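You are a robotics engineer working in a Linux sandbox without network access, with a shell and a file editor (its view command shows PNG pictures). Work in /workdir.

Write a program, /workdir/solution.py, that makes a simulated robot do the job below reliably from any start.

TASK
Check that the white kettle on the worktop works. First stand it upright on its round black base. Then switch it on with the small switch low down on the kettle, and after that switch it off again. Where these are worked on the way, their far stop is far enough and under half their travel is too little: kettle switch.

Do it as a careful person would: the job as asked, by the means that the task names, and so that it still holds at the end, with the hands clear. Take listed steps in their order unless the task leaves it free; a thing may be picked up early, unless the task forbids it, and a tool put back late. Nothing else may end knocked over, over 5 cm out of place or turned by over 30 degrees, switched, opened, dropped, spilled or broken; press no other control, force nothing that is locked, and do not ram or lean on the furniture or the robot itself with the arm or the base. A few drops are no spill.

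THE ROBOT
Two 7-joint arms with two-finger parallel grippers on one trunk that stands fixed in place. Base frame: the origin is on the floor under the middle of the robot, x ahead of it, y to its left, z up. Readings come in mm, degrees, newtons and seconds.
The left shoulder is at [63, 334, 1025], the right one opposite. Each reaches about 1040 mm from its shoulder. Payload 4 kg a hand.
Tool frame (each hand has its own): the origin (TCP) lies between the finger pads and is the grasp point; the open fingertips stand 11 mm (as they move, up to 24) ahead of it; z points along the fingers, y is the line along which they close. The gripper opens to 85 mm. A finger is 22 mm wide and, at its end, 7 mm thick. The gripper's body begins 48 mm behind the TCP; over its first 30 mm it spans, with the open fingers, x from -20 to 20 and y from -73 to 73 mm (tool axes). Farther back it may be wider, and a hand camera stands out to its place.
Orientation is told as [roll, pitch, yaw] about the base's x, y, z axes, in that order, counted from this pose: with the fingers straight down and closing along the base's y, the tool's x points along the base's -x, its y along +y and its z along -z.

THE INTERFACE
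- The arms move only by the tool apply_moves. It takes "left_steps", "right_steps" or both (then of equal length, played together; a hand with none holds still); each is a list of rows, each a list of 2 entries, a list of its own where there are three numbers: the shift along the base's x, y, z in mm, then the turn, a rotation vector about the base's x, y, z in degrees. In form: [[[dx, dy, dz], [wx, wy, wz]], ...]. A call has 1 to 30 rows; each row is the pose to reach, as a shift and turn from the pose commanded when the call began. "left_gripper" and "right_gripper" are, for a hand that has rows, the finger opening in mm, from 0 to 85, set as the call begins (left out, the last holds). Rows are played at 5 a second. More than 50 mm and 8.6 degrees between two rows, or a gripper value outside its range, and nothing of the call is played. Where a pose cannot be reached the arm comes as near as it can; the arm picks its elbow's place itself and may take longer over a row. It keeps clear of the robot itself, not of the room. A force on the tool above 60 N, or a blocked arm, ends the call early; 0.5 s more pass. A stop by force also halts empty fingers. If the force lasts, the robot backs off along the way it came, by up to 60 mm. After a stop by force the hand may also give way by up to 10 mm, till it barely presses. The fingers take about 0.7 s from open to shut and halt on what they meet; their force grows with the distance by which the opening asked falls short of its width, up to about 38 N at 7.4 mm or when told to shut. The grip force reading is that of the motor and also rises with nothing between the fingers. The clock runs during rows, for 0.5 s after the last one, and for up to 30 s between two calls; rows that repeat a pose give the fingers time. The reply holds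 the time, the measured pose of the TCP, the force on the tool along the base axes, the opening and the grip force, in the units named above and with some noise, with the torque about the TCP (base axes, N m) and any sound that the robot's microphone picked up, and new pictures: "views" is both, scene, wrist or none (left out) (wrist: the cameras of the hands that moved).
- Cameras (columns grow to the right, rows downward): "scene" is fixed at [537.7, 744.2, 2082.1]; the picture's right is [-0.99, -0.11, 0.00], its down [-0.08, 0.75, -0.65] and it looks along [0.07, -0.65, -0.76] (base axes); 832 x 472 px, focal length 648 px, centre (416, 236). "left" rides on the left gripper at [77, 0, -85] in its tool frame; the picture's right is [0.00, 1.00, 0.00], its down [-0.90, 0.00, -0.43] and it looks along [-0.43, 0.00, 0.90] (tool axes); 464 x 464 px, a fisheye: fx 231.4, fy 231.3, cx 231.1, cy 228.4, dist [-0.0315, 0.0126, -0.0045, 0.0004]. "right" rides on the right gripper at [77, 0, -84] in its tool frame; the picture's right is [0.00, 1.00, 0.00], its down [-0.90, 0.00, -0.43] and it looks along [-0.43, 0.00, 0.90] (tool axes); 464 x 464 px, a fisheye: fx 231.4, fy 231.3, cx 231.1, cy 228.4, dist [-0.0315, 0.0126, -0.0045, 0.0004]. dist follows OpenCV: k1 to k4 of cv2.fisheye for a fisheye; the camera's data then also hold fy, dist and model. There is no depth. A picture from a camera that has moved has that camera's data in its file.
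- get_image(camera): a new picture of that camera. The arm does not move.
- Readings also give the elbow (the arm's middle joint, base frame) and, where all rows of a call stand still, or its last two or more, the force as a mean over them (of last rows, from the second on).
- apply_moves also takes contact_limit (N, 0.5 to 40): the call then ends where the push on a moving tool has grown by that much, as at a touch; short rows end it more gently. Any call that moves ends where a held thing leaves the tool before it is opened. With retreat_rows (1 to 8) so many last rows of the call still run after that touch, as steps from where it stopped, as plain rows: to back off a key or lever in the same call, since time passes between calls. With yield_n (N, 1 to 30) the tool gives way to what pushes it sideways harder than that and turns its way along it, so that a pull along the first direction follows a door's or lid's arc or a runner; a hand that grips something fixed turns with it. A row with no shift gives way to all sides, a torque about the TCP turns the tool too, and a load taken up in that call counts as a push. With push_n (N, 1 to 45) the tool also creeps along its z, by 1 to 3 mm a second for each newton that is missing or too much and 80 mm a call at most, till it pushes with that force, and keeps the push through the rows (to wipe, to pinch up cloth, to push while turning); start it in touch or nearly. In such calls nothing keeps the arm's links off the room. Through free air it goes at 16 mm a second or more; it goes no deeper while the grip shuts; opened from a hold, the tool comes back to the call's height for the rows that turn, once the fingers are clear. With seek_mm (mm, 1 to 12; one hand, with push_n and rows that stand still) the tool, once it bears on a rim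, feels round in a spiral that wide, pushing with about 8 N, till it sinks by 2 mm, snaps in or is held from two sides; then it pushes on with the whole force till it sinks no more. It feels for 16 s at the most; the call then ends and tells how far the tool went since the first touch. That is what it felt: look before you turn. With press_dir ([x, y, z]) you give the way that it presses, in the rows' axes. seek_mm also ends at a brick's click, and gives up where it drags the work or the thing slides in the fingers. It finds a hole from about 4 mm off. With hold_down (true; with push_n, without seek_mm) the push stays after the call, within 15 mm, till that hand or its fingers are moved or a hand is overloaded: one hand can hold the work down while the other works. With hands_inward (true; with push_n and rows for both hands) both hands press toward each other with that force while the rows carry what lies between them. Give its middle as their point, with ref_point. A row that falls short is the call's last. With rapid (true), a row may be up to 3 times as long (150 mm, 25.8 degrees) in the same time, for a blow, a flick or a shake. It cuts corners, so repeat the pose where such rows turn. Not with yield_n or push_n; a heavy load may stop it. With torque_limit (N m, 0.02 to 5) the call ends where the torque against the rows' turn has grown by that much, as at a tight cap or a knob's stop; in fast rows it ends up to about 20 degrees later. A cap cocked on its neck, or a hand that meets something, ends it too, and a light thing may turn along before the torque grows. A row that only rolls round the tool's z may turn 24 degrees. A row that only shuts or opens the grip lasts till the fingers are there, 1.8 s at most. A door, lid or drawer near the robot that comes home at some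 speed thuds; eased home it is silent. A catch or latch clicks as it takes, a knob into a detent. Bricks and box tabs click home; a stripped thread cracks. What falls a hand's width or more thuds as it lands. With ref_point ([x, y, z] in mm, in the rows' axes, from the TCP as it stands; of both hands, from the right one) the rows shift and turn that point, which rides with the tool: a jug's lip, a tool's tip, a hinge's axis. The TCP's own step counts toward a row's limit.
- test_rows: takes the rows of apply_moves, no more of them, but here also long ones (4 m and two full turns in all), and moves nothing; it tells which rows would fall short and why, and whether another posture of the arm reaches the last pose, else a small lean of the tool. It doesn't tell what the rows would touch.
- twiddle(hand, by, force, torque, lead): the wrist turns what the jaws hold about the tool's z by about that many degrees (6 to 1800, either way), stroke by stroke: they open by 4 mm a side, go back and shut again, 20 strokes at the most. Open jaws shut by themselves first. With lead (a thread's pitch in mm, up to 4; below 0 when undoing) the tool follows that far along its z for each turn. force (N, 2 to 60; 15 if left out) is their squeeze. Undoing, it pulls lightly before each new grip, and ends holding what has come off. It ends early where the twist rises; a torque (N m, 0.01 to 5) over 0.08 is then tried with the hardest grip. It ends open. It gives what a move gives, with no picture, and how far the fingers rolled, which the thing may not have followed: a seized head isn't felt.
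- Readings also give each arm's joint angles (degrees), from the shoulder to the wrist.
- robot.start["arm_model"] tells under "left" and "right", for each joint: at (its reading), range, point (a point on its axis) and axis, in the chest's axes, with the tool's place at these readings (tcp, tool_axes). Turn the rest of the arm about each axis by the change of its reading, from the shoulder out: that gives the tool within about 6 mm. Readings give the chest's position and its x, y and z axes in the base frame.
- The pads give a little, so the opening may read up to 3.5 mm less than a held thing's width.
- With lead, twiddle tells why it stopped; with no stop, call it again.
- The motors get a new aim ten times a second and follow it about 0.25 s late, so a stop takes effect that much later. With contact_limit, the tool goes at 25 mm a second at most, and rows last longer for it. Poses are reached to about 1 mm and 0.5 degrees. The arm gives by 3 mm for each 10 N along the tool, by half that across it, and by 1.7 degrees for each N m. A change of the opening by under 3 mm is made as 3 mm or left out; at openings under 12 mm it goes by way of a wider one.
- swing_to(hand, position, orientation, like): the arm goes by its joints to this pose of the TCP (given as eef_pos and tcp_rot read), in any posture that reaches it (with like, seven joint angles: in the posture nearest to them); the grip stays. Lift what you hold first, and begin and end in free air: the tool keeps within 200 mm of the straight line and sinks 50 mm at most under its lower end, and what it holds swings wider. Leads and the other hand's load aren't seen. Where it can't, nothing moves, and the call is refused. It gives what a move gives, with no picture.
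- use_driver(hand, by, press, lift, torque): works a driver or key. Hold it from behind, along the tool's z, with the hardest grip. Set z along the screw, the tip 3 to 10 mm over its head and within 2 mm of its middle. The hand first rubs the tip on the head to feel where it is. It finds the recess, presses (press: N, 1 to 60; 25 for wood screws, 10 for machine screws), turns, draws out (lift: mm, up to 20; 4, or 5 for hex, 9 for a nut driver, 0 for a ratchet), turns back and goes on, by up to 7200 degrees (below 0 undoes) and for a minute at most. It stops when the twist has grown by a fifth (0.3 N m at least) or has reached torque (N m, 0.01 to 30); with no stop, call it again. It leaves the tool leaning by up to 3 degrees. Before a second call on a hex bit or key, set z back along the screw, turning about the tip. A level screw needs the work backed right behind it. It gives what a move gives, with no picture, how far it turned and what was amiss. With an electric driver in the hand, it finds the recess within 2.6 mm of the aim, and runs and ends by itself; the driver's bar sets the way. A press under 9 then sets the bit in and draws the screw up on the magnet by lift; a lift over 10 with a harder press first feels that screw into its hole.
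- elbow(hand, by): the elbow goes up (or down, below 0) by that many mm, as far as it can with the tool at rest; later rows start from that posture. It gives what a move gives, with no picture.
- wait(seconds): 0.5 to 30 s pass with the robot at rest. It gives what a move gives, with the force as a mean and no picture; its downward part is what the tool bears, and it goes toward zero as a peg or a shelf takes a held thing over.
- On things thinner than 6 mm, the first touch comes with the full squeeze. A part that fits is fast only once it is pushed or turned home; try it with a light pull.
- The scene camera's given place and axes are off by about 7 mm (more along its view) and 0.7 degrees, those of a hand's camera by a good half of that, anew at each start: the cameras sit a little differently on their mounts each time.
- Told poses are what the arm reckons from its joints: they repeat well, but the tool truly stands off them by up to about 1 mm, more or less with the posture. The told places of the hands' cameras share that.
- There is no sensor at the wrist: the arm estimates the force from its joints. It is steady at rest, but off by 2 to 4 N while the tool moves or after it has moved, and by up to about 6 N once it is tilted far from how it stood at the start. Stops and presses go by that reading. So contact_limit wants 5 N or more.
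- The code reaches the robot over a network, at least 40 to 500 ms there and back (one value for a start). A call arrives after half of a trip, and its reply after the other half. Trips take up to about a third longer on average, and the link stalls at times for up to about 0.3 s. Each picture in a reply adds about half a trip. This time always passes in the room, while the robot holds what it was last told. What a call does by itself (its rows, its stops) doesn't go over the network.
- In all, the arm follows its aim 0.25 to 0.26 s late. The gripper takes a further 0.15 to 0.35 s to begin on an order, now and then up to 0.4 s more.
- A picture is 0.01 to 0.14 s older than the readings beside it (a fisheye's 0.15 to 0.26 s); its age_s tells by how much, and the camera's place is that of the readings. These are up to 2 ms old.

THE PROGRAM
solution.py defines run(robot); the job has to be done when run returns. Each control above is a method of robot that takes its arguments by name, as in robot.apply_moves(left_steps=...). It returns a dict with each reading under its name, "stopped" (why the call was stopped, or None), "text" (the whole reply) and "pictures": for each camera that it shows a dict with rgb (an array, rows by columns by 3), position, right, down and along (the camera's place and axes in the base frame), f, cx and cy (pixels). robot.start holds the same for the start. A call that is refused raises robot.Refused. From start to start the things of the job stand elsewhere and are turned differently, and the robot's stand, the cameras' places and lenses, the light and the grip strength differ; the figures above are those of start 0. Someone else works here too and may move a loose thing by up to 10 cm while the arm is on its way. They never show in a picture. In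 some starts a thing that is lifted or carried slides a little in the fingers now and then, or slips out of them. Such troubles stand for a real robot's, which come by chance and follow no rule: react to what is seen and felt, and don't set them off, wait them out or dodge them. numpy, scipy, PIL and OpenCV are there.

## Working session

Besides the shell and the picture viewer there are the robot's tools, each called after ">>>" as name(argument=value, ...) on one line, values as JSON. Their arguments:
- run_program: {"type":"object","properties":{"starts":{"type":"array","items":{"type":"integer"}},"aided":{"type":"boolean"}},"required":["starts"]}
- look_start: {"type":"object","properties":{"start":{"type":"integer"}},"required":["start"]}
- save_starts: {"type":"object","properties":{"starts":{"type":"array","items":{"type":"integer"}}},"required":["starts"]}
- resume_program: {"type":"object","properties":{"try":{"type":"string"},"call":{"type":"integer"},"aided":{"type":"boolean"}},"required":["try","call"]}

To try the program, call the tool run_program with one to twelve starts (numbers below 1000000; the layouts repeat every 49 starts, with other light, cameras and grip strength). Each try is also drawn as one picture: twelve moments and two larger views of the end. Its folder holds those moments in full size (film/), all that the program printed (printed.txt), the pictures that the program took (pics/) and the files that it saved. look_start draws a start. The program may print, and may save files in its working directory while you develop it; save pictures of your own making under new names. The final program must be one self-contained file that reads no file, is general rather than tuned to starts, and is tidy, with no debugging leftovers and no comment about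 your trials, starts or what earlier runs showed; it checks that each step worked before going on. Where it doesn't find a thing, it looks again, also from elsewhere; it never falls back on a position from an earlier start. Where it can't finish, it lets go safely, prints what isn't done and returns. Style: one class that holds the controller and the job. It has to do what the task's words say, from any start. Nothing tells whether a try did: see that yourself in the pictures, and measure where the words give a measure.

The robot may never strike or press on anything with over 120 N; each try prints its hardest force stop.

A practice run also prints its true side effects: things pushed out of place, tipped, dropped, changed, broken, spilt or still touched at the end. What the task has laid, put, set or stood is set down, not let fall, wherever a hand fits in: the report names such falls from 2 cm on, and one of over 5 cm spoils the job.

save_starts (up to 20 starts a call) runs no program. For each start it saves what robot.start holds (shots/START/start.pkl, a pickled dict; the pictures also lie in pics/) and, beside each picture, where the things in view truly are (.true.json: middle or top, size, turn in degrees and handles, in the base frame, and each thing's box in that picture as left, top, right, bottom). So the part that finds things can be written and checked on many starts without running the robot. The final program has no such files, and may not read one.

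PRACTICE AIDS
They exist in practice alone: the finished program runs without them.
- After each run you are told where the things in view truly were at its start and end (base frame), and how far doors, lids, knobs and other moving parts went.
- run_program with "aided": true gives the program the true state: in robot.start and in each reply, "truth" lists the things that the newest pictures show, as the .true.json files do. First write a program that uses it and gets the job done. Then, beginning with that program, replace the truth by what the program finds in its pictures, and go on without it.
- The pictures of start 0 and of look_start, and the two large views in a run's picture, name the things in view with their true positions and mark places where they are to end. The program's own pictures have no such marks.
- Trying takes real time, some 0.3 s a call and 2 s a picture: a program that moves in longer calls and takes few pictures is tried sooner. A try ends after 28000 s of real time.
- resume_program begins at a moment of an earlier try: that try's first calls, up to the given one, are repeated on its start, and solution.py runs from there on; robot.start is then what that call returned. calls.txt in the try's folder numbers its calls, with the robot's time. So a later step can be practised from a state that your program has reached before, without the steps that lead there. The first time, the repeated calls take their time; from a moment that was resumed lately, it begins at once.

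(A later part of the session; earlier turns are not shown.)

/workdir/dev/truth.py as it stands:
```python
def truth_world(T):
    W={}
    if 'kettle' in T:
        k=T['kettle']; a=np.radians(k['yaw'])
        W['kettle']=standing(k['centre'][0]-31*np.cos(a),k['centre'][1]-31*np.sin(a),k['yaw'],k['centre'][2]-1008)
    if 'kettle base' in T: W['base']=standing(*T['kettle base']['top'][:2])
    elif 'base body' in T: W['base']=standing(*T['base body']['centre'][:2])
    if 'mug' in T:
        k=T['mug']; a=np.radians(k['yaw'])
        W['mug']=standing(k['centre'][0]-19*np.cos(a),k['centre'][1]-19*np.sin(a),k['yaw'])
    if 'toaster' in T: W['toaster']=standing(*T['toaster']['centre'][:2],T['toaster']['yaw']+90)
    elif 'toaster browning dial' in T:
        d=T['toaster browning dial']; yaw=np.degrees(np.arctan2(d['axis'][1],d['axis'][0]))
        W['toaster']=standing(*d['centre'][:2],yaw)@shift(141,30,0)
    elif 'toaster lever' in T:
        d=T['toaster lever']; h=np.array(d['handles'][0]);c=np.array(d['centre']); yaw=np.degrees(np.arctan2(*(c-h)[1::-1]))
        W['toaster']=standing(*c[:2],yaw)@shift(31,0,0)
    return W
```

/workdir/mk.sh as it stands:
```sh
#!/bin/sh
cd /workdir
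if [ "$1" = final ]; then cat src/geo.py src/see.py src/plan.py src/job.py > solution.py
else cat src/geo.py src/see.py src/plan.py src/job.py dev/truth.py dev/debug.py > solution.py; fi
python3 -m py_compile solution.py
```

```bash
cd /workdir && ./mk.sh && cat /tmp/par0.txt /tmp/par1.txt | sort -n | cut -c1-200
```

```text
0  [ 554. -189.] turn r 175 L0 lean0 | carry l 96>140 sw-60 n23 L0 | turn l 55 L0 lean0 | sw l 46 L0 11.4
1  [597. -69.] turn r 105 L0 lean0 | turn l 70 L0 lean0 | carry l 178>190 sw-10 n17 L0 | sw l 46 L0 7.1
2  [760.   2.] turn l 95 L1 lean50 | carry l 139>170 sw20 n15 L0 | sw l 46 L0 5.3
3  [ 507. -201.] turn r -135 L1 lean0 | carry l 148>160 sw-20 n25 L0 | turn l 30 L0 lean0 | sw l 46 L0 16.9
4  [778. -25.] carry l 171>200 sw-40 n13 L0 | sw l 46 L0 0.9
5  [636. -24.] turn l -150 L1 lean70 | carry l 129>160 sw-50 n17 L0 | turn l 30 L0 lean0 | sw l 46 L0 39.7
6  [640. -86.] turn r -130 L0 lean0 | carry l 130>160 sw20 n11 L0 | turn r 50 L0 lean0 | sw l 46 L0 21.5
7  [ 530. -246.] turn r -145 L0 lean0 | carry l 140>170 sw-40 n21 L0 | turn l 10 L0 lean0 | sw l 46 L0 26.7
8  [615. -49.] turn r -105 L1 lean0 | carry r 157>170 sw-0 n11 L0 | sw l 46 L0 13.7
9  [653. -34.] carry l 177>180 sw-20 n15 L0 | sw l 46 L0 1.7
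10  [600.   7.] turn l -60 L1 lean0 | carry l 77>130 sw-20 n13 L1 | turn l 50 L0 lean0 | sw l 46 L0 37.6
11  [ 506. -240.] turn r 45 L0 lean0 | carry l 113>160 sw-50 n25 L0 | turn l 35 L0 lean0 | sw l 46 L0 11.2
12  [658. -54.] turn r -100 L1 lean0 | carry l 171>160 sw-20 n13 L0 | turn l 25 L0 lean0 | sw l 46 L0 80.6
13  [578.  26.] FAIL 25.6
14  [486. 333.] turn l 50 L0 lean0 | carry l 102>180 sw-50 n21 L0 | turn l 35 L0 lean0 | sw l 46 L0 9.4
15  [598.   6.] turn l 30 L2 lean0 | carry l 191>190 sw-10 n17 L1 | sw l 46 L0 15.2
16  [638.  28.] turn r -115 L1 lean20 | carry l 189>190 sw-10 n13 L0 | sw l 53 L0 13.1
17  [ 722. -109.] turn l 100 L2 lean0 | carry r 189>200 sw40 n13 L1 | turn r -5 L0 lean0 | sw l 46 L0 30.6
18  [643.  51.] carry l 201>200 sw10 n16 L1 | sw l 46 L0 4.2
19  [760.  79.] carry l 144>190 sw-50 n9 L0 | sw l 46 L0 1.8
20  [ 553. -126.] turn r 145 L1 lean0 | carry l 159>170 sw-10 n17 L0 | sw l 46 L0 8.0
21  [ 699. -140.] turn r 130 L1 lean20 | carry l 132>180 sw30 n13 L0 | sw l 46 L0 4.8
22  [706. -16.] carry l 172>190 sw-40 n15 L0 | sw l 46 L0 1.8
23  [ 617. -114.] FAIL 4.5
24  [751. -68.] turn r 15 L0 lean0 | carry l 187>200 sw10 n15 L0 | sw l 46 L0 5.3
25  [ 645. -109.] turn r 130 L0 lean20 | carry l 132>170 sw40 n17 L0 | turn l 20 L0 lean0 | sw l 46 L0 17.5
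26  [717.  15.] turn r -85 L1 lean0 | carry l 172>170 sw-30 n13 L0 | sw l 46 L0 5.6
27  [ 563. -142.] turn r 15 L0 lean0 | carry l 98>130 sw-60 n20 L0 | turn l 55 L0 lean0 | sw l 46 L0 12.6
28  [702.  25.] turn r -50 L0 lean0 | carry l 215>200 sw20 n13 L0 | sw l 46 L0 5.2
29  [625. -72.] turn r -145 L0 lean20 | carry l 101>140 sw-60 n17 L0 | turn l 50 L0 lean0 | sw l 46 L0 33.6
30  [800.  -6.] turn l 95 L1 lean70 | turn l 105 L1 lean0 | carry l 206>220 sw30 n17 L0 | sw l 46 L0 14.9
31  [530.  32.] turn l 75 L2 lean0 | carry l 104>150 sw-50 n24 L1 | turn l 45 L0 lean0 | sw l 46 L0 8.8
32  [651. -24.] carry l 148>170 sw30 n15 L2 | turn l 20 L0 lean0 | sw l 46 L0 23.0
33  [616.   3.] FAIL 59.3
34  [619. -35.] FAIL 2.4
35  [ 556. -103.] turn r 85 L0 lean0 | carry l 97>130 sw-60 n19 L0 | turn l 55 L0 lean0 | sw l 46 L0 13.3
36  [ 672. -122.] turn r 65 L2 lean0 | carry r 221>190 sw-10 n15 L1 | turn r 20 L0 lean0 | sw l 53 L0 26.4
37  [762.  36.] turn r -78 L0 lean50 | turn r -55 L0 lean0 | carry l 193>190 sw-10 n9 L0 | sw l 46 L0 5.9
38  [569. -33.] turn r -105 L0 lean0 | turn l -75 L0 lean0 | carry l 101>140 sw-60 n21 L0 | turn l 55 L0 lean0 | sw l 46 L0 13.9
39  [520.  32.] turn l 160 L1 lean0 | carry l 105>140 sw-50 n21 L0 | turn l 50 L0 lean0 | sw l 46 L0 8.1
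40  [ 517. -172.] turn r 125 L1 lean0 | carry l 113>170 sw-50 n15 L0 | sw l 46 L0 9.7
41  [595. -89.] turn r -108 L0 lean10 | turn r -70 L0 lean0 | carry l 177>200 sw-10 n17 L0 | sw l 46 L0 5.6
42  [542. -33.] FAIL 4.8
43  [599. 476.] turn l 100 L0 lean10 | carry l 129>140 sw-60 n17 L0 | turn l 40 L0 lean0 | sw l 46 L0 10.6
44  [567.  -4.] turn r 100 L0 lean0 | turn l -5 L0 lean0 | carry l 103>140 sw-20 n17 L0 | turn l 40 L0 lean0 | sw l 46 L0 13.8
45  [598. -83.] carry l 168>170 sw-10 n13 L0 | sw l 46 L0 1.8
46  [ 561. -122.] turn r -95 L1 lean0 | carry r 269>230 sw60 n15 L0 | turn r 35 L0 lean30 | sw r 46 L0 21.7
47  [613.  68.] turn r -50 L1 lean0 | carry l 230>220 sw20 n17 L0 | turn l -5 L2 lean0 | sw l 46 L1 7.4
48  [ 677. -120.] carry l 152>160 sw-50 n19 L0 | turn l 35 L0 lean0 | sw l 46 L0 5.4
```

>>> run_program(starts=[9,0,8,6], aided=true)

```text
start 9: the program ran to its end; ended at 1130 s after 390 calls; force stops 0; side effects: none; picture: runs/017_start9/film.png
truly, at the start (base frame, mm): kettle middle [622.0, -32.0, 1008.0], turned 177.0 degrees; kettle base top [894.0, 185.0, 927.0], turned -78.0 degrees; kettle switch middle [604.0, 66.0, 932.0], turned to -0.0 degrees (shut 0.0, open 14.0); mug middle [642.0, 253.0, 957.0], turned 164.0 degrees; kettle lid middle [650.0, -34.0, 1109.0], turned to -0.0 degrees (shut 0.0, open 82.0)
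truly, at the end (base frame, mm): kettle middle [861.0, 176.0, 1024.0], turned -169.0 degrees; kettle switch middle [819.0, 266.0, 948.0], turned to 0.0 degrees (shut 0.0, open 14.0); kettle lid middle [888.0, 181.0, 1125.0], turned to -0.0 degrees (shut 0.0, open 82.0); mug middle [642.0, 253.0, 957.0], turned 164.0 degrees; kettle base middle [894.0, 184.0, 921.0], turned 12.0 degrees
truly, parts that move: kettle switch turns from 0 (shut) to 14 (open) degrees: -0 at the start, -0 to -0 on the way, 0 at the end; kettle lid turns from 0 (shut) to 82 (open) degrees: -0 at the start, -0 to -0 on the way, -0 at the end; toaster lever slides from 0 (shut) to 76 (open) mm: -0 at the start, -0 to -0 on the way, -0 at the end; toaster browning dial turns from 0 (shut) to 250 (open) degrees: 100 at the start, 100 to 100 on the way, 100 at the end; top pantry unit drawer slides from 0 (shut) to 475 (open) mm: 0 at the start, 0 to 0 on the way, 0 at the end; toaster cancel button slides from 0 (shut) to 2 (open) mm: -0 at the start, -0 to -0 on the way, -0 at the end
Not done: switch it on, switch it off

start 0: the program ran to its end; ended at 454 s after 189 calls; force stops 0; side effects: none; picture: runs/017_start0/film.png
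truly, at the start (base frame, mm): kettle middle [560.0, -219.0, 1008.0], turned -79.0 degrees; kettle base top [965.0, 116.0, 927.0], turned 54.0 degrees; kettle switch middle [470.0, -261.0, 932.0], turned to -0.0 degrees (shut 0.0, open 14.0); kettle lid middle [555.0, -191.0, 1109.0], turned to -0.0 degrees (shut 0.0, open 82.0); mug middle [633.0, 105.0, 957.0], turned 155.0 degrees; toaster browning dial middle [678.0, -421.0, 948.0], turned to 100.0 degrees (shut 0.0, open 250.0)
truly, at the end (base frame, mm): kettle middle [939.0, 118.0, 1027.0], turned 154.0 degrees; kettle switch middle [961.0, 212.0, 946.0], turned to 0.0 degrees (shut 0.0, open 14.0); kettle lid middle [963.0, 111.0, 1128.0], turned to -0.0 degrees (shut 0.0, open 82.0); mug middle [633.0, 105.0, 957.0], turned 155.0 degrees; kettle base middle [966.0, 103.0, 921.0], turned 138.0 degrees; toaster cancel button middle [687.0, -361.0, 948.0], slid to -0.0 (shut 0.0, open 2.0); toaster browning dial middle [678.0, -421.0, 948.0], turned to 100.0 degrees (shut 0.0, open 250.0); toaster lever middle [790.0, -401.0, 1036.0], slid to -0.0 (shut 0.0, open 76.0)
truly, parts that move: kettle switch turns from 0 (shut) to 14 (open) degrees: -0 at the start, -0 to -0 on the way, 0 at the end; kettle lid turns from 0 (shut) to 82 (open) degrees: -0 at the start, -0 to -0 on the way, -0 at the end; toaster browning dial turns from 0 (shut) to 250 (open) degrees: 100 at the start, 100 to 100 on the way, 100 at the end; toaster lever slides from 0 (shut) to 76 (open) mm: -0 at the start, -0 to -0 on the way, -0 at the end; top pantry unit drawer slides from 0 (shut) to 475 (open) mm: 0 at the start, 0 to 0 on the way, 0 at the end; toaster cancel button slides from 0 (shut) to 2 (open) mm: -0 at the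 start, -0 to -0 on the way, -0 at the end; tap spout turns from 0 (shut) to 60 (open) degrees: 0 at the start, 0 to 0 on the way, 0 at the end; tap lever turns from 0 (shut) to 40 (open) degrees: -0 at the start, -0 to -0 on the way, -0 at the end
Setback: the kettle did not get where it was sent
Setback: the kettle did not get where it was sent
Setback: the kettle did not get where it was sent
Setback: the kettle did not get where it was sent
Not done: stand the kettle on its base, switch it on, switch it off

start 8: the program ran to its end; ended at 665 s after 365 calls; force stops 0; side effects: none; picture: runs/017_start8/film.png
truly, at the start (base frame, mm): kettle middle [612.0, -80.0, 1008.0], turned -96.0 degrees; kettle base top [856.0, -42.0, 927.0], turned -149.0 degrees; kettle switch middle [513.0, -92.0, 932.0], turned to -0.0 degrees (shut 0.0, open 14.0); kettle lid middle [615.0, -52.0, 1109.0], turned to -0.0 degrees (shut 0.0, open 82.0); mug middle [616.0, 196.0, 957.0], turned 164.0 degrees
truly, at the end (base frame, mm): kettle middle [612.0, -80.0, 1008.0], turned -96.0 degrees; kettle base top [856.0, -42.0, 927.0], turned -149.0 degrees; kettle switch middle [513.0, -92.0, 932.0], turned to -0.0 degrees (shut 0.0, open 14.0); kettle lid middle [615.0, -52.0, 1109.0], turned to -0.0 degrees (shut 0.0, open 82.0); mug middle [616.0, 196.0, 957.0], turned 164.0 degrees; toaster lever middle [849.0, -280.0, 1036.0], slid to -0.0 (shut 0.0, open 76.0); toaster browning dial middle [741.0, -317.0, 948.0], turned to 100.0 degrees (shut 0.0, open 250.0); toaster middle [880.0, -278.0, 1005.0], turned -86.0 degrees
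truly, parts that move: kettle switch turns from 0 (shut) to 14 (open) degrees: -0 at the start, -0 to -0 on the way, -0 at the end; kettle lid turns from 0 (shut) to 82 (open) degrees: -0 at the start, -0 to -0 on the way, -0 at the end; toaster browning dial turns from 0 (shut) to 250 (open) degrees: 100 at the start, 100 to 100 on the way, 100 at the end; toaster lever slides from 0 (shut) to 76 (open) mm: -0 at the start, -0 to -0 on the way, -0 at the end; top pantry unit drawer slides from 0 (shut) to 475 (open) mm: 0 at the start, 0 to 0 on the way, 0 at the end; toaster cancel button slides from 0 (shut) to 2 (open) mm: -0 at the start, -0 to -0 on the way, -0 at the end
Not done: stand the kettle on its base, switch it on, switch it off

start 6: the program ran to its end; ended at 365 s after 132 calls; force stops 0; side effects: none; picture: runs/017_start6/film.png
truly, at the start (base frame, mm): kettle middle [634.0, -116.0, 1008.0], turned -101.0 degrees; kettle base top [876.0, -105.0, 927.0], turned 18.0 degrees; kettle switch middle [535.0, -122.0, 932.0], turned to -0.0 degrees (shut 0.0, open 14.0); kettle lid middle [640.0, -89.0, 1109.0], turned to -0.0 degrees (shut 0.0, open 82.0); mug middle [681.0, 154.0, 957.0], turned 154.0 degrees
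truly, at the end (base frame, mm): kettle middle [843.0, -104.0, 1029.0], turned 175.0 degrees; kettle switch middle [826.0, -1.0, 959.0], turned to 0.0 degrees (shut 0.0, open 14.0); kettle lid middle [871.0, -113.0, 1129.0], turned to -0.0 degrees (shut 0.0, open 82.0); toaster lever middle [826.0, -356.0, 1036.0], slid to -0.0 (shut 0.0, open 76.0); toaster cancel button middle [724.0, -314.0, 948.0], slid to -0.0 (shut 0.0, open 2.0); kettle base middle [876.0, -105.0, 921.0], turned 108.0 degrees; toaster middle [857.0, -359.0, 1005.0], turned -96.0 degrees; mug middle [681.0, 154.0, 957.0], turned 154.0 degrees; kettle base cord middle [968.0, -102.0, 953.0]; toaster browning dial middle [714.0, -373.0, 948.0], turned to 100.0 degrees (shut 0.0, open 250.0)
truly, parts that move: kettle switch turns from 0 (shut) to 14 (open) degrees: -0 at the start, -0 to -0 on the way, 0 at the end; kettle lid turns from 0 (shut) to 82 (open) degrees: -0 at the start, -0 to -0 on the way, -0 at the end; toaster browning dial turns from 0 (shut) to 250 (open) degrees: 100 at the start, 100 to 100 on the way, 100 at the end; toaster lever slides from 0 (shut) to 76 (open) mm: -0 at the start, -0 to -0 on the way, -0 at the end; top pantry unit drawer slides from 0 (shut) to 475 (open) mm: 0 at the start, 0 to 0 on the way, 0 at the end; toaster cancel button slides from 0 (shut) to 2 (open) mm: -0 at the start, -0 to -0 on the way, -0 at the end
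Setback: the kettle did not get where it was sent
Setback: the right arm finds no free way
Setback: the right arm finds no free way
Setback: the kettle did not get where it was sent
Not done: stand the kettle on its base, switch it on, switch it off
```

```bash
cd /workdir && cut -c1-190 runs/017_start9/log.txt | head -90
```

```text
   0.0 LOOK0 k q0.89 [651.9 -36.2 909.3] y177 t0.5 err[-1.1 -2.5 -0.7  0.2] ; b q0.72 [891.3 182.4 908.3] y0 t0.8 err[-2.7 -2.6 -1.7  0. ] tt0 1.6s
   0.0    spot toaster [ 905. -220.] 5.0 true 
   0.0    spot mug [650. 245.] 165.0 true (array([660., 248.]), np.float64(164.0))
   7.7   swing l 0 [ 470  290 1290] F [0.8, 0.5, -0.1] g 85.1 q [-12  -4   1  75 -26  84  46]  
  19.6   swing r 0 [ 470 -290 1290] F [1.5, 1.7, -1.3] g 85.1 q [-25  -3   4  84 -49  87  77]  
  19.6 LOOK1 k q0.90 [653.7 -33.1 909.2] y177 t0.3 err[ 0.7  0.5 -0.8 -0.1] ; b q0.76 [893.4 185.  909.2] y0 t0.5 err[-0.6  0.  -0.8  0. ] tt0 0.1s
  19.6    spot toaster [ 905. -220.] 5.0 true 
  19.6    spot mug [655. 250.] 165.0 true (array([660., 248.]), np.float64(164.0))
  19.6 PLAN left carry to -170 n15 [  32.   24.  -49.  121.  -54. -108.   34.]
  19.6 REFUSED swing_to it found no way there; nothing moved left [ 27.  21. -43. 116. -51. -85.  35.] from [array([-12.,  -4.,   1.,  75., -26.,  84.,  46.]), array([-25.,  -3.,   4.,  84.,
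  31.5   swing l 0 [ 631   26 1265] F [-1.6, -3.5, 2.2] g 85.1 q [ 32  14 -10 111 -40 -45  50]  
  31.5 REFUSED swing_to it found no way there; nothing moved left [  32.   24.  -49.  121.  -54. -108.   34.] from [array([ 32.,  14., -10., 111., -40., -45.,  50.]), array([-25.,  -2.,   4.
  34.2   swing l 0 [ 485   89 1489] F [-1.8, -3.7, 1.3] g 85.1 q [ 14  -7 -38 107 -60 -58  71]  
  37.7   swing l 0 [ 470   12 1290] F [-2.4, -1.5, 1.7] g 85.1 q [  35   25  -45  120  -55 -107   33]  
  37.7 LOOK2 k q0.88 [653.4 -32.5 909.5] y177 t0.2 err[ 0.5  1.2 -0.5 -0. ] ; b q0.75 [892.8 186.  909.7] y0 t0.4 err[-1.2  1.  -0.3  0. ] tt0 0.1s
  50.2   apply l 9 [ 521  -25 1062] F [-1.0, -3.3, 2.1] g 50.6 q [  40   45  -36  120  -57 -102   30]  
  50.2 LOOK3 k q0.87 [653.4 -33.1 909.7] y177 t0.1 err[ 0.4  0.6 -0.3 -0.1] ; b q0.79 [892.9 185.4 909.9] y0 t0.3 err[-1.1  0.4 -0.1  0. ] tt0 0.1s
  54.8   apply l 3 [ 565  -28 1063] F [-1.3, -2.1, 3.1] g 50.6 q [ 36  46 -35 116 -52 -96  33]  
  56.8   apply l 3 [ 564  -28 1063] F [-0.6, -3.5, 3.3] g 22.7 q [ 36  46 -35 116 -52 -96  33]  
  58.8   apply l 5 [ 565  -28 1098] F [-2.0, -2.6, -11.6] g 22.7 q [ 34  40 -38 115 -55 -91  38]  
  58.8 LOOK4 k q0.77 [649.7 -33.8 942.7] y177 t1.4 err[-3.3 -0.2 -0.3 -0.4] ; b q0.78 [892.4 184.4 910. ] y0 t0.5 err[-1.6 -0.6 -0.   0. ] tt1 0.1s
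  64.2   apply l 13 [ 668   56 1101] F [-2.9, -3.0, -11.5] g 22.7 q [ 22  41 -32 111 -45 -84  37]  
  64.2 LOOK5 k q0.85 [759.1  60.8 947.1] y-177 t0.6 err[ 2.2  0.2  0.1 -0.3] ; b q0.75 [893.  184.3 910.6] y0 t0.4 err[-1.  -0.7  0.6  0. ] tt1 0.1s
  70.8   apply l 14 [ 788  156 1107] F [-1.2, -3.0, -11.4] g 22.7 q [ 11  44 -27  98 -40 -70  40]  
  70.8 LOOK6 k q0.85 [876.1 170.  952. ] y-171 t0.2 err[0.5 0.2 0.  0.1] ; b q0.83 [893.2 185.7 910.6] y0 t0.4 err[-0.8  0.7  0.6  0. ] tt0 0.1s
  74.1   apply l 2 [ 805  169 1103] F [-0.9, -3.5, -10.5] g 22.7 q [ 10  46 -26  96 -40 -69  40]  
  74.1 LOOK7 k q0.85 [893.2 185.9 948. ] y-170 t0.3 err[ 0.6  1.5 -0.   0.1] ; b q0.83 [893.2 185.5 910.6] y0 t0.5 err[-0.8  0.5  0.6  0. ] tt0 0.1s
  79.2   apply l 21 [ 804  169 1080] F [-2.6, -3.9, -3.9] g 22.7 q [ 10  48 -26  97 -37 -72  38]  stopped in row 12 (left hand): the force on the tool changed by as much as was asked; the co
  82.6   apply l 3 [ 804  168 1074] F [-1.0, -3.5, 2.8] g 50.6 q [ 10  49 -25  97 -37 -72  37]  
  94.2   apply l 12 [ 713  172 1290] F [-2.5, -3.2, 2.1] g 50.6 q [ 11  29 -28 104 -39 -78  35]  
  94.2 LOOK8 k q0.90 [892.  183.3 925.6] y-169 t0.2 err[ 0.5  1.3 -0.4  0.2] ; b q0.82 [893.4 186.1 910.1] y0 t0.4 err[-0.6  1.1  0.1  0. ] tt0 0.1s
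  94.2 PLAN left switch dip 46 [-16.  23.  -0.  63. -55.  60.  87.]
 102.6   swing l 0 [ 810  283 1255] F [-0.2, -1.8, 1.7] g 50.6 q [-13  25 -10  72 -50  29  75]  
 105.2   swing l 0 [ 741  302 1290] F [2.1, 0.3, 1.2] g 50.6 q [-18  23  -2  63 -55  60  87]  
 105.2 LOOK9 k q0.94 [892.3 182.9 925.6] y-169 t0.3 err[ 0.9  1.  -0.4  0.2] ; b q0.75 [893.7 185.  909.6] y0 t0.6 err[-0.3 -0.  -0.4  0. ] tt0 0.1s
 105.2    spot mug [660. 230.] 120.0 true (array([660., 248.]), np.float64(164.0))
 120.5   apply l 12 [791 298 986] F [2.9, 0.5, 1.1] g 50.6 q [-12  47   1  62 -48  57  84]  
 120.5 LOOK10 k q0.87 [891.8 182.3 925.1] y-169 t0.1 err[ 0.4  0.4 -0.9  0.1] ; b q0.67 [894.9 182.2 913. ] y0 t8.6 err[ 0.9 -2.8  3.   0. ] tt0 1.4s
 120.5    spot mug [650. 255.] 0.0 true (array([660., 248.]), np.float64(164.0))
 120.5 SWITCH [0.53, 0.44, 0.3] true 0.0
 137.5   apply l 14 [ 719  322 1291] F [2.1, 0.0, 1.2] g 50.6 q [-20  22  -2  63 -53  64  86]  
 137.5 LOOK11 k q0.91 [892.2 182.8 925.5] y-169 t0.3 err[ 0.8  0.9 -0.5  0.2] ; b q0.64 [891.6 187.  911.5] y0 t4.2 err[-2.4  2.   1.5  0. ] tt0 0.5s
 137.5    spot mug [655. 230.] 120.0 true (array([660., 248.]), np.float64(164.0))
 137.5 PLAN left switch dip 46 [-16.  23.   0.  63. -55.  60.  87.]
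 141.0   swing l 0 [ 742  300 1290] F [0.6, -1.9, 2.4] g 50.6 q [-18  24  -3  63 -54  59  86]  
 141.0 LOOK12 k q0.95 [892.3 183.  925.7] y-169 t0.3 err[ 0.8  1.1 -0.3  0.3] ; b q0.72 [892.5 186.3 910.6] y0 t1.6 err[-1.5  1.3  0.6  0. ] tt0 0.1s
 156.3   apply l 12 [790 299 987] F [1.6, -0.4, 1.3] g 50.6 q [-13  46   0  63 -48  56  84]  
 156.3 LOOK13 k q0.86 [892.1 182.4 925.1] y-169 t0.2 err[ 0.7  0.5 -0.9  0.1] ; b q0.66 [895.  182.5 913. ] y0 t9.0 err[ 1.  -2.5  3.   0. ] tt0 1.5s
 156.3    spot mug [650. 255.] 0.0 true (array([660., 248.]), np.float64(164.0))
 156.3 MOVED
 173.3   apply l 14 [ 718  323 1291] F [0.1, -2.7, 1.4] g 50.6 q [-21  21  -2  64 -53  62  86]  
 173.3 LOOK14 k q0.92 [892.4 182.8 925.1] y-169 t0.2 err[ 1.   0.9 -0.9  0.2] ; b q0.69 [894.1 184.7 908.9] y-0 t0.8 err[ 0.1 -0.3 -1.1  0. ] tt0 1.3s
 173.3    spot mug [660. 230.] 120.0 true (array([660., 248.]), np.float64(164.0))
 173.3 PLAN left switch dip 46 [-16.  23.   0.  63. -55.  60.  87.]
 177.7   swing l 0 [ 743  300 1290] F [0.4, -2.1, 1.1] g 50.6 q [-19  24  -4  63 -54  59  86]  
 177.7 LOOK15 k q0.94 [892.6 183.  925.3] y-169 t0.3 err[ 1.1  1.1 -0.7  0.3] ; b q0.77 [894.3 184.7 908.7] y-0 t0.9 err[ 0.3 -0.3 -1.3  0. ] tt0 0.1s
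 193.0   apply l 12 [790 299 986] F [0.8, 0.8, 2.1] g 50.6 q [-12  47   1  63 -48  57  84]  
 193.0 LOOK16 k q0.88 [892.1 182.4 924.6] y-169 t0.1 err[ 0.7  0.5 -1.4  0.1] ; b q0.65 [895.1 182.3 912.9] y0 t8.5 err[ 1.1 -2.7  2.9  0. ] tt0 1.6s
 193.0    spot mug [650. 255.] 0.0 true (array([660., 248.]), np.float64(164.0))
 193.0 MOVED
 210.1   apply l 13 [ 718  324 1291] F [1.5, -1.9, 1.2] g 50.6 q [-20  21  -1  64 -54  63  87]  
 210.1 LOOK17 k q0.91 [892.8 182.9 925. ] y-169 t0.2 err[ 1.3  1.  -1.   0.3] ; b q0.75 [894.4 184.8 908.5] y-0 t0.8 err[ 0.4 -0.2 -1.5  0. ] tt0 0.6s
 210.1    spot mug [655. 230.] 120.0 true (array([660., 248.]), np.float64(164.0))
 210.1 PLAN left switch dip 46 [-16.  23.  -0.  63. -55.  60.  87.]
 213.8   swing l 0 [ 742  301 1290] F [0.5, -1.2, 1.2] g 50.6 q [-18  24  -2  63 -54  59  87]  
 213.8 LOOK18 k q0.94 [892.6 183.4 925.2] y-169 t0.3 err[ 1.2  1.5 -0.8  0.3] ; b q0.79 [894.5 184.8 908.4] y-0 t1.2 err[ 0.5 -0.2 -1.6  0. ] tt0 0.1s
 229.1   apply l 12 [791 299 987] F [0.2, -1.6, -0.7] g 50.6 q [-12  46   0  63 -48  56  84]  
 229.1 LOOK19 k q0.87 [892.2 182.5 924.6] y-169 t0.2 err[ 0.7  0.6 -1.4  0.2] ; b q0.69 [895.1 182.5 912.8] y0 t8.7 err[ 1.1 -2.5  2.8  0. ] tt0 0.2s
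 229.1    spot mug [650. 255.] 0.0 true (array([660., 248.]), np.float64(164.0))
 229.1 MOVED
 244.8   apply l 14 [ 718  323 1290] F [1.0, -1.2, 1.2] g 50.6 q [-21  22  -2  64 -53  63  86]  
 244.8 LOOK20 k q0.92 [892.9 183.4 925. ] y-169 t0.2 err[ 1.4  1.5 -1.   0.3] ; b q0.70 [894.7 185.3 908.3] y-0 t0.7 err[ 0.7  0.3 -1.7  0. ] tt0 0.6s
 244.8    spot mug [655. 230.] 120.0 true (array([660., 248.]), np.float64(164.0))
 244.8 PLAN left switch dip 46 [-16.  23.   0.  63. -55.  60.  87.]
 248.6   swing l 0 [ 743  301 1290] F [2.0, -1.6, 0.9] g 50.6 q [-18  24  -3  62 -54  60  86]  
 248.6 LOOK21 k q0.94 [892.9 183.6 925. ] y-169 t0.3 err[ 1.5  1.7 -1.   0.3] ; b q0.77 [894.8 185.3 908.1] y-0 t1.1 err[ 0.8  0.3 -1.9  0. ] tt0 0.1s
 264.0   apply l 12 [791 300 986] F [0.3, 0.2, 0.1] g 50.6 q [-12  46   1  64 -49  56  85]  
 264.0 LOOK22 k q0.87 [892.3 182.7 924.4] y-169 t0.2 err[ 0.9  0.8 -1.6  0.2] ; b q0.69 [895.2 182.8 912.7] y0 t8.7 err[ 1.2 -2.2  2.7  0. ] tt0 0.2s
 264.0    spot mug [650. 255.] 0.0 true (array([660., 248.]), np.float64(164.0))
 264.0 MOVED
 279.9   apply l 14 [ 718  324 1291] F [1.2, -0.5, 1.9] g 50.6 q [-20  21  -1  64 -54  63  87]  
 279.9 LOOK23 k q0.91 [893.  183.3 924.9] y-169 t0.2 err[ 1.6  1.4 -1.1  0.3] ; b q0.75 [894.6 185.3 908.5] y-0 t0.6 err[ 0.6  0.3 -1.5  0. ] tt0 0.5s
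 279.9    spot mug [660. 225.] 120.0 true (array([660., 248.]), np.float64(164.0))
 279.9 PLAN left switch dip 46 [-16.  23.  -0.  63. -55.  60.  87.]
 283.4   swing l 0 [ 742  301 1290] F [0.8, -1.6, 2.0] g 50.6 q [-18  24  -2  63 -54  59  87]  
 283.4 LOOK24 k q0.94 [892.9 183.6 925. ] y-169 t0.3 err[ 1.5  1.7 -1.   0.3] ; b q0.78 [894.9 185.2 908. ] y-0 t1.0 err[ 0.9  0.2 -2.   0. ] tt0 0.1s
 298.8   apply l 12 [790 299 986] F [1.8, -0.4, 1.6] g 50.6 q [-12  47   1  63 -48  56  84]  
 298.8 LOOK25 k q0.86 [892.2 182.9 924.3] y-169 t0.1 err[ 0.8  1.  -1.7  0.2] ; b q0.67 [895.1 182.9 912.6] y0 t8.5 err[ 1.1 -2.1  2.6  0. ] tt0 1.5s
 298.8    spot mug [650. 255.] 0.0 true (array([660., 248.]), np.float64(164.0))
 298.8 MOVED
```

```bash
cd /workdir && cut -c1-190 runs/017_start8/log.txt | head -40
```

```text
   0.0 LOOK0 k q0.93 [615.1 -49.6 909.3] y-97 t0.5 err[-0.1 -0.4 -0.7 -0.7] ; b q0.60 [853.9 -39.9 908.8] y0 t8.6 err[-2.1  2.1 -1.2  0. ] tt0 1.8s
   0.0    spot toaster [ 875. -285.] 5.0 true 
   0.0    spot mug [620. 190.] 75.0 true (array([634., 191.]), np.float64(164.0))
   6.3   swing l 0 [ 470  290 1290] F [0.5, 1.7, -0.8] g 85.2 q [-29  -1   0  84 -49  88  78]  
  12.1   swing r 0 [ 470 -290 1290] F [0.0, 0.9, 0.7] g 85.2 q [  5  -2  21  73 -29  88  54] ('like', array([-16,  -1,   0,  73, -29,  88,  55])) 
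  12.1 LOOK1 k q0.89 [616.9 -47.4 910.2] y-97 t0.2 err[ 1.7  1.7  0.2 -0.7] ; b q0.80 [858.2 -41.6 911. ] y0 t0.4 err[2.2 0.4 1.  0. ] tt0 0.5s
  12.1    spot toaster [ 880. -280.] 5.0 true (array([ 880., -279.]), np.float64(3.0))
  12.1    spot mug [630. 195.] 165.0 true (array([634., 191.]), np.float64(164.0))
  12.1 PLAN right turn -120 lean 0 [  3.  15.  -0.  51. -24.  93.  78.]
  18.8   swing r 0 [ 550 -182 1290] F [-0.4, 0.5, -0.7] g 85.2 q [  3  15   1  51 -24  93  78]  
  18.8 LOOK2 k q0.92 [616.  -47.5 910.4] y-97 t0.2 err[ 0.8  1.7  0.4 -0.6] ; b q0.80 [857.4 -41.6 911. ] y0 t0.3 err[1.4 0.4 1.  0. ] tt0 0.1s
  27.3   apply r 7 [ 602 -166 1132] F [-0.3, -0.7, 1.8] g 50.0 q [  6  31   0  52 -20  92  76]  
  27.3 LOOK3 k q0.92 [616.1 -48.1 910.5] y-97 t0.2 err[ 0.9  1.1  0.5 -0.6] ; b q0.81 [857.1 -41.9 910.9] y0 t0.3 err[1.1 0.1 0.9 0. ] tt0 0.1s
  27.3    spot mug [590. 230.] -90.0 true (array([634., 191.]), np.float64(164.0))
  27.3 MOVED
  35.6   apply r 8 [ 556 -194 1290] F [0.4, 0.8, 1.3] g 50.4 q [  1  20  -1  42 -23 101  75]  
  35.6 LOOK4 k q0.92 [616.2 -47.7 910.5] y-97 t0.2 err[ 1.   1.5  0.5 -0.7] ; b q0.81 [857.4 -41.7 910.8] y0 t0.4 err[1.4 0.3 0.8 0. ] tt0 0.1s
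  35.6    spot mug [630. 190.] 165.0 true (array([634., 191.]), np.float64(164.0))
  35.6 PLAN right turn -120 lean 0 [  3.  15.   0.  51. -24.  93.  78.]
  40.6   swing r 0 [ 550 -182 1290] F [2.2, -1.0, 1.0] g 50.4 q [  1  15  -2  51 -23  93  77]  
  40.6 LOOK5 k q0.91 [616.2 -47.7 910.3] y-97 t0.2 err[ 0.9  1.5  0.3 -0.6] ; b q0.80 [857.5 -41.9 910.5] y0 t0.4 err[1.5 0.1 0.5 0. ] tt0 0.1s
  49.0   apply r 7 [ 601 -167 1131] F [-1.5, 0.2, -0.3] g 50.0 q [  6  31   0  52 -20  92  76]  
  49.0 LOOK6 k q0.92 [616.  -48.2 910.4] y-97 t0.2 err[ 0.8  1.   0.4 -0.6] ; b q0.82 [857.1 -42.1 910.6] y0 t0.3 err[ 1.1 -0.1  0.6  0. ] tt0 0.1s
  49.0    spot mug [590. 230.] -90.0 true (array([634., 191.]), np.float64(164.0))
  49.0 MOVED
  57.5   apply r 9 [ 557 -194 1290] F [0.5, 0.4, -0.8] g 50.4 q [  1  20  -1  42 -22 101  76]  
  57.5 LOOK7 k q0.91 [616.  -47.8 910.4] y-97 t0.2 err[ 0.8  1.3  0.4 -0.6] ; b q0.81 [857.4 -42.  910.5] y0 t0.4 err[1.4 0.  0.5 0. ] tt0 0.1s
  57.5    spot mug [630. 190.] 165.0 true (array([634., 191.]), np.float64(164.0))
  57.5 PLAN right turn -120 lean 0 [  3.  15.  -0.  51. -24.  93.  78.]
  62.2   swing r 0 [ 549 -183 1290] F [0.4, 0.7, 1.6] g 50.4 q [  1  15  -2  52 -23  93  78]  
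  62.2 LOOK8 k q0.91 [616.1 -47.8 910.2] y-97 t0.2 err[ 0.9  1.4  0.2 -0.6] ; b q0.81 [857.5 -42.  910.4] y0 t0.3 err[1.5 0.  0.4 0. ] tt0 0.1s
  70.7   apply r 7 [ 602 -166 1131] F [0.8, 0.8, -1.1] g 50.0 q [  6  32   0  51 -20  92  76]  
  70.7 LOOK9 k q0.92 [616.  -48.2 910.5] y-97 t0.2 err[ 0.8  0.9  0.5 -0.6] ; b q0.81 [857.1 -42.1 910.5] y0 t0.4 err[ 1.1 -0.1  0.5  0. ] tt0 0.1s
  70.7    spot mug [590. 230.] -90.0 true (array([634., 191.]), np.float64(164.0))
  70.7 MOVED
  79.1   apply r 9 [ 557 -194 1290] F [-1.4, 0.0, 0.3] g 50.4 q [  1  21  -1  41 -23 102  76]  
  79.1 LOOK10 k q0.91 [616.2 -48.  910.3] y-97 t0.2 err[ 0.9  1.1  0.3 -0.7] ; b q0.81 [857.4 -42.1 910.3] y0 t0.4 err[ 1.4 -0.1  0.3  0. ] tt0 0.1s
  79.1    spot mug [630. 190.] 165.0 true (array([634., 191.]), np.float64(164.0))
  79.1 PLAN right turn -120 lean 0 [  3.  15.   0.  52. -24.  93.  78.]
  84.0   swing r 0 [ 550 -183 1289] F [-0.1, 1.9, -0.6] g 50.0 q [  1  15  -2  52 -23  93  78]  
```

```bash
cd /workdir && cut -c1-230 runs/017_start0/log.txt | grep -v spot | head -64
```

```text
   0.0 LOOK0 k q0.87 [ 555.8 -188.2  909.6] y-79 t0.1 err[ 1.7  0.3 -0.4 -0.1] ; b q0.82 [965.5 117.9 909.6] y0 t0.2 err[ 0.5  1.9 -0.4  0. ] tt0 1.0s
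   6.2   swing l 0 [ 470  290 1290] F [0.2, -1.3, -3.2] g 85.3 q [ -8   1  10  71 -32  92  61] ('like', array([-18,   1,   0,  71, -32,  92,  60])) 
  12.0   swing r 0 [ 470 -290 1290] F [-0.6, -0.8, 1.5] g 85.3 q [-34  -1 -17  73 -29  88  53] ('like', array([-16,  -2,   0,  73, -29,  88,  53])) 
  12.0 LOOK1 k q0.90 [ 553.1 -187.4  910.3] y-79 t0.3 err[-1.   1.2  0.3  0.3] ; b q0.87 [965.5 114.9 908.6] y-0 t0.4 err[ 0.5 -1.1 -1.4  0. ] tt0 0.1s
  12.0 PLAN right turn 170 lean 0 [ 14.  10.  -0.  54.  12.  98. -90.]
  29.6   swing r 0 [ 512 -288 1290] F [-2.1, 0.1, 2.4] g 85.3 q [ 11  10  -3  53  13  98 -90]  
  29.6 LOOK2 k q0.86 [ 553.1 -187.5  910.4] y-79 t0.2 err[-1.   1.1  0.4  0.1] ; b q0.84 [965.1 115.1 908.9] y-0 t0.3 err[ 0.1 -0.9 -1.1  0. ] tt0 0.1s
  38.6   apply r 7 [ 573 -283 1134] F [-0.9, -0.9, 2.9] g 50.4 q [ 12  28   1  54  10  98 -88]  
  38.6 LOOK3 k q0.81 [ 553.6 -187.2  910.3] y-79 t0.0 err[-0.5  1.4  0.3 -0. ] ; b q0.84 [965.  115.5 909. ] y0 t0.2 err[ 0.  -0.5 -1.   0. ] tt0 0.1s
  42.5   apply r 3 [ 573 -289 1089] F [-0.7, 0.3, 1.2] g 50.4 q [ 11  28   1  62   9  90 -89]  
  44.7   apply r 3 [ 573 -289 1090] F [-0.5, 0.2, 1.3] g 23.7 q [ 11  28   1  62   9  90 -89]  
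  54.8   apply r 30 [ 634 -121 1089] F [-0.9, 1.0, -0.3] g 23.7 q [  7  38 -28  48  15  87  12]  
  59.3   apply r 13 [ 552  -84 1090] F [0.4, -2.0, -0.6] g 23.7 q [  2  36 -41  57  14  88  55]  
  62.0   apply r 3 [ 552  -84 1090] F [0.4, -1.7, 1.6] g 50.4 q [  2  36 -41  57  14  88  55]  
  71.2   apply r 9 [ 502 -116 1289] F [0.6, -0.9, 0.6] g 50.4 q [ -7  18 -45  49   6  96  60]  
  71.2 LOOK4 k q0.92 [ 553.8 -187.2  909.8] y91 t0.2 err[ 0.3 -1.2 -0.2 -0.3] ; b q0.87 [965.7 115.  909.7] y-0 t0.2 err[ 0.7 -1.  -0.3  0. ] tt0 0.1s
  71.2 PLAN left carry to 140 n23 [-37.  54. -82.  97. 112. -44. -42.]
  78.2   swing r 0 [ 470 -291 1290] F [0.0, -1.5, 1.1] g 50.4 q [-22  -2  -6  74 -29  88  54] ('like', array([-16,  -2,   0,  73, -29,  88,  53])) 
  80.0   apply r 3 [ 470 -290 1290] F [0.1, -1.4, 1.1] g 85.3 q [-22  -2  -6  74 -29  88  54]  
  84.9   swing l 0 [ 794  264 1128] F [-0.9, 0.7, -1.2] g 85.3 q [-23  31 -40  84  47  16   5]  
  84.9 REFUSED swing_to it found no way there; nothing moved left [-37.  54. -82.  97. 112. -44. -42.] from [array([-23.,  31., -40.,  84.,  47.,  16.,   5.]), array([-22.,  -2.,  -6.,  74., -29.,  88.,  54.])]
  89.0   swing l 0 [ 351 -204 1335] F [1.3, -2.7, -0.5] g 85.3 q [-10  29 -70 103  70 -39 -10]  
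  91.4   swing l 0 [ 507  -18 1290] F [0.4, -3.5, 0.4] g 85.3 q [-26  39 -52  95  94 -67 -36] ('like', array([-37,  54, -82,  97, 112, -44, -42])) 
  91.4 LOOK5 k q0.93 [ 553.6 -186.8  910.8] y91 t0.1 err[ 0.  -0.8  0.8 -0.5] ; b q0.85 [965.5 114.7 909.8] y-0 t0.4 err[ 0.5 -1.3 -0.2  0. ] tt0 0.1s
 103.2   apply l 9 [ 551  -54 1064] F [1.6, -3.1, 0.7] g 50.4 q [-16  55 -41  95 101 -58 -38]  
 103.2 LOOK6 k q0.80 [ 553.5 -186.8  910.9] y91 t0.2 err[-0.  -0.8  0.9 -0.5] ; b q0.85 [965.6 114.7 910. ] y-0 t0.4 err[ 0.6 -1.3  0.   0. ] tt0 0.1s
 107.1   apply l 3 [ 553  -98 1064] F [0.7, -2.5, -2.1] g 50.4 q [-10  56 -41  93  98 -54 -37]  
 109.2   apply l 3 [ 553  -98 1064] F [0.5, -2.5, -1.9] g 22.9 q [-10  56 -41  93  98 -54 -37]  
 111.1   apply l 5 [ 554  -99 1099] F [0.4, -4.5, -14.9] g 23.1 q [-10  51 -42  92  98 -54 -42]  
 111.1 LOOK7 k q0.70 [ 554.6 -186.   944.3] y91 t0.6 err[-0.9 -0.   0.3 -0.1] ; b q0.85 [965.9 114.5 910.2] y-0 t0.4 err[ 0.9 -1.5  0.2  0. ] tt1 0.1s
 116.0   apply l 13 [ 650  -24 1102] F [0.1, -3.4, -13.7] g 23.1 q [-14  56 -36  76 106 -64 -54]  
 116.0 LOOK8 k q0.66 [ 657.  -112.7  947.3] y94 t0.4 err[ 0.9 -1.8  0.3 -0.1] ; b q0.84 [966.5 114.5 910.2] y0 t0.2 err[ 1.5 -1.5  0.2  0. ] tt1 2.0s
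 123.3   apply l 14 [ 755   70 1101] F [-0.4, -2.3, -14.5] g 23.1 q [-20  56 -35  77  96 -54 -49]  
 123.3 LOOK9 k q0.82 [790.  -12.2 947.4] y114 t0.3 err[ 0.4 -0.8  0.4 -0.4] ; b q0.79 [966.5 114.4 909.9] y0 t0.2 err[ 1.5 -1.6 -0.1  0. ] tt0 0.1s
 128.4   apply l 14 [ 864  150 1100] F [-0.1, -3.5, -14.4] g 23.1 q [-21  58 -35  72  81 -40 -40]  
 128.4 LOOK10 k q0.89 [924.9  85.3 945.5] y134 t0.6 err[ 0.4 -1.4  0.5 -0. ] ; b q0.81 [966.6 114.8 909.9] y0 t0.4 err[ 1.6 -1.2 -0.1  0. ] tt1 0.1s
 131.4   apply l 4 [ 898  172 1094] F [-1.2, -2.5, -12.1] g 23.1 q [-20  60 -36  69  75 -36 -35]  
 131.4 SETBACK RuntimeError: the kettle did not get where it was sent
 138.6   apply l 30 [ 672   -2 1112] F [0.9, -4.0, -14.2] g 22.9 q [-16  55 -36  77 104 -62 -52]  
 143.3   apply l 15 [ 553  -99 1105] F [2.1, -3.0, -14.5] g 22.9 q [-11  51 -42  93  97 -54 -41]  
 147.3   apply l 21 [ 553  -99 1064] F [0.7, -2.5, -9.3] g 23.1 q [-10  57 -42  94  96 -55 -35]  stopped in row 16 (left hand): the force on the tool changed by as much as was asked; the commanded pose now lies on the row's line, 
 150.0   apply l 3 [ 552 -100 1064] F [1.1, -2.6, 0.8] g 49.7 q [-10  56 -41  94  97 -54 -36]  
 162.0   apply l 12 [ 507  -18 1290] F [2.0, -2.2, -0.2] g 49.7 q [-26  39 -51  95  94 -68 -36]  
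 167.1   swing l 0 [ 781  373 1246] F [0.2, 0.0, 0.6] g 49.7 q [-22  20 -25  82  30  15  13]  
 171.9   swing l 0 [ 470  290 1290] F [-0.2, -1.4, -1.4] g 49.7 q [-23   1  -5  71 -32  92  61]  
 173.9   apply l 3 [ 470  290 1290] F [-0.2, -1.5, -1.4] g 85.3 q [-23   1  -5  71 -32  92  61]  
 175.2   swing r 0 [ 470 -290 1290] F [-0.3, -0.8, 2.4] g 85.3 q [-22  -2  -6  74 -29  87  53] ('like', array([-15,  -2,   0,  74, -29,  87,  52])) 
 175.2 LOOK11 k q0.93 [ 555.3 -187.4  910.5] y90 t0.2 err[ 0.3 -0.4  0.5 -0.4] ; b q0.88 [965.9 114.1 909.7] y0 t0.3 err[ 0.9 -1.9 -0.3  0. ] tt0 0.1s
 175.2 PLAN left carry to 140 n23 [-36.  60. -90.  95. 125. -38. -51.]
 184.7   swing l 0 [ 798  268 1131] F [0.9, 1.5, -1.9] g 85.3 q [-29  35 -51  83  56  20  -1]  
 184.7 REFUSED swing_to it found no way there; nothing moved left [-36.  60. -90.  95. 125. -38. -51.] from [array([-29.,  35., -51.,  83.,  56.,  20.,  -1.]), array([-22.,  -2.,  -6.,  74., -29.,  87.,  53.])]
 188.5   swing l 0 [ 738  206 1464] F [-0.4, -0.7, -1.1] g 85.3 q [-46  26 -78  78 108   7   9]  
 192.4   swing l 0 [ 510  -19 1290] F [1.7, -2.5, 0.1] g 85.3 q [-35  61 -88  93 125 -39 -50]  
 192.4 LOOK12 k q0.92 [ 555.4 -187.3  910.8] y90 t0.1 err[ 0.4 -0.3  0.8 -0.5] ; b q0.86 [965.9 114.3 910. ] y0 t0.3 err[ 0.9 -1.7 -0.   0. ] tt0 0.1s
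 204.1   apply l 9 [ 557  -53 1063] F [2.3, -2.9, -0.1] g 50.4 q [-26  71 -69  92 130 -38 -53]  
 204.1 LOOK13 k q0.79 [ 555.1 -187.7  910.9] y90 t0.3 err[ 0.1 -0.7  0.9 -0.4] ; b q0.86 [965.6 114.4 910.1] y0 t0.3 err[ 0.6 -1.6  0.1  0. ] tt0 0.1s
 208.1   apply l 3 [ 556 -100 1063] F [1.1, -0.8, -0.4] g 50.4 q [-21  72 -70  91 127 -32 -52]  
 210.1   apply l 3 [ 556  -99 1064] F [1.0, -1.4, -0.6] g 23.1 q [-21  72 -70  91 127 -32 -52]  
 212.4   apply l 5 [ 557  -98 1099] F [1.2, -4.1, -15.4] g 23.1 q [-20  66 -69  90 125 -34 -55]  
 212.4 LOOK14 k q0.69 [ 556.8 -183.3  943.3] y90 t1.3 err[-0.2  1.7  0.3 -0.3] ; b q0.86 [966.  114.4 910.2] y0 t0.3 err[ 1.  -1.6  0.2  0. ] tt2 0.1s
 217.3   apply l 13 [ 647  -20 1101] F [0.0, -2.9, -14.2] g 23.1 q [-29  68 -71  89 120 -29 -50]  
 217.3 LOOK15 k q0.75 [ 666.9 -104.5  947.1] y104 t0.4 err[ 0.9 -0.3  0.1  0.5] ; b q0.81 [966.1 114.1 910.1] y0 t0.2 err[ 1.1 -1.9  0.1  0. ] tt0 0.1s
 223.4   apply l 14 [ 754   67 1105] F [0.0, -2.0, -12.7] g 23.1 q [-33  71 -72  83 116 -23 -46]  
 223.4 LOOK16 k q0.83 [798.   -9.7 950.9] y119 t0.2 err[ 1.  -1.6 -0.1  0.2] ; b q0.80 [966.2 114.4 910. ] y0 t0.3 err[ 1.2 -1.6 -0.   0. ] tt0 0.1s
```

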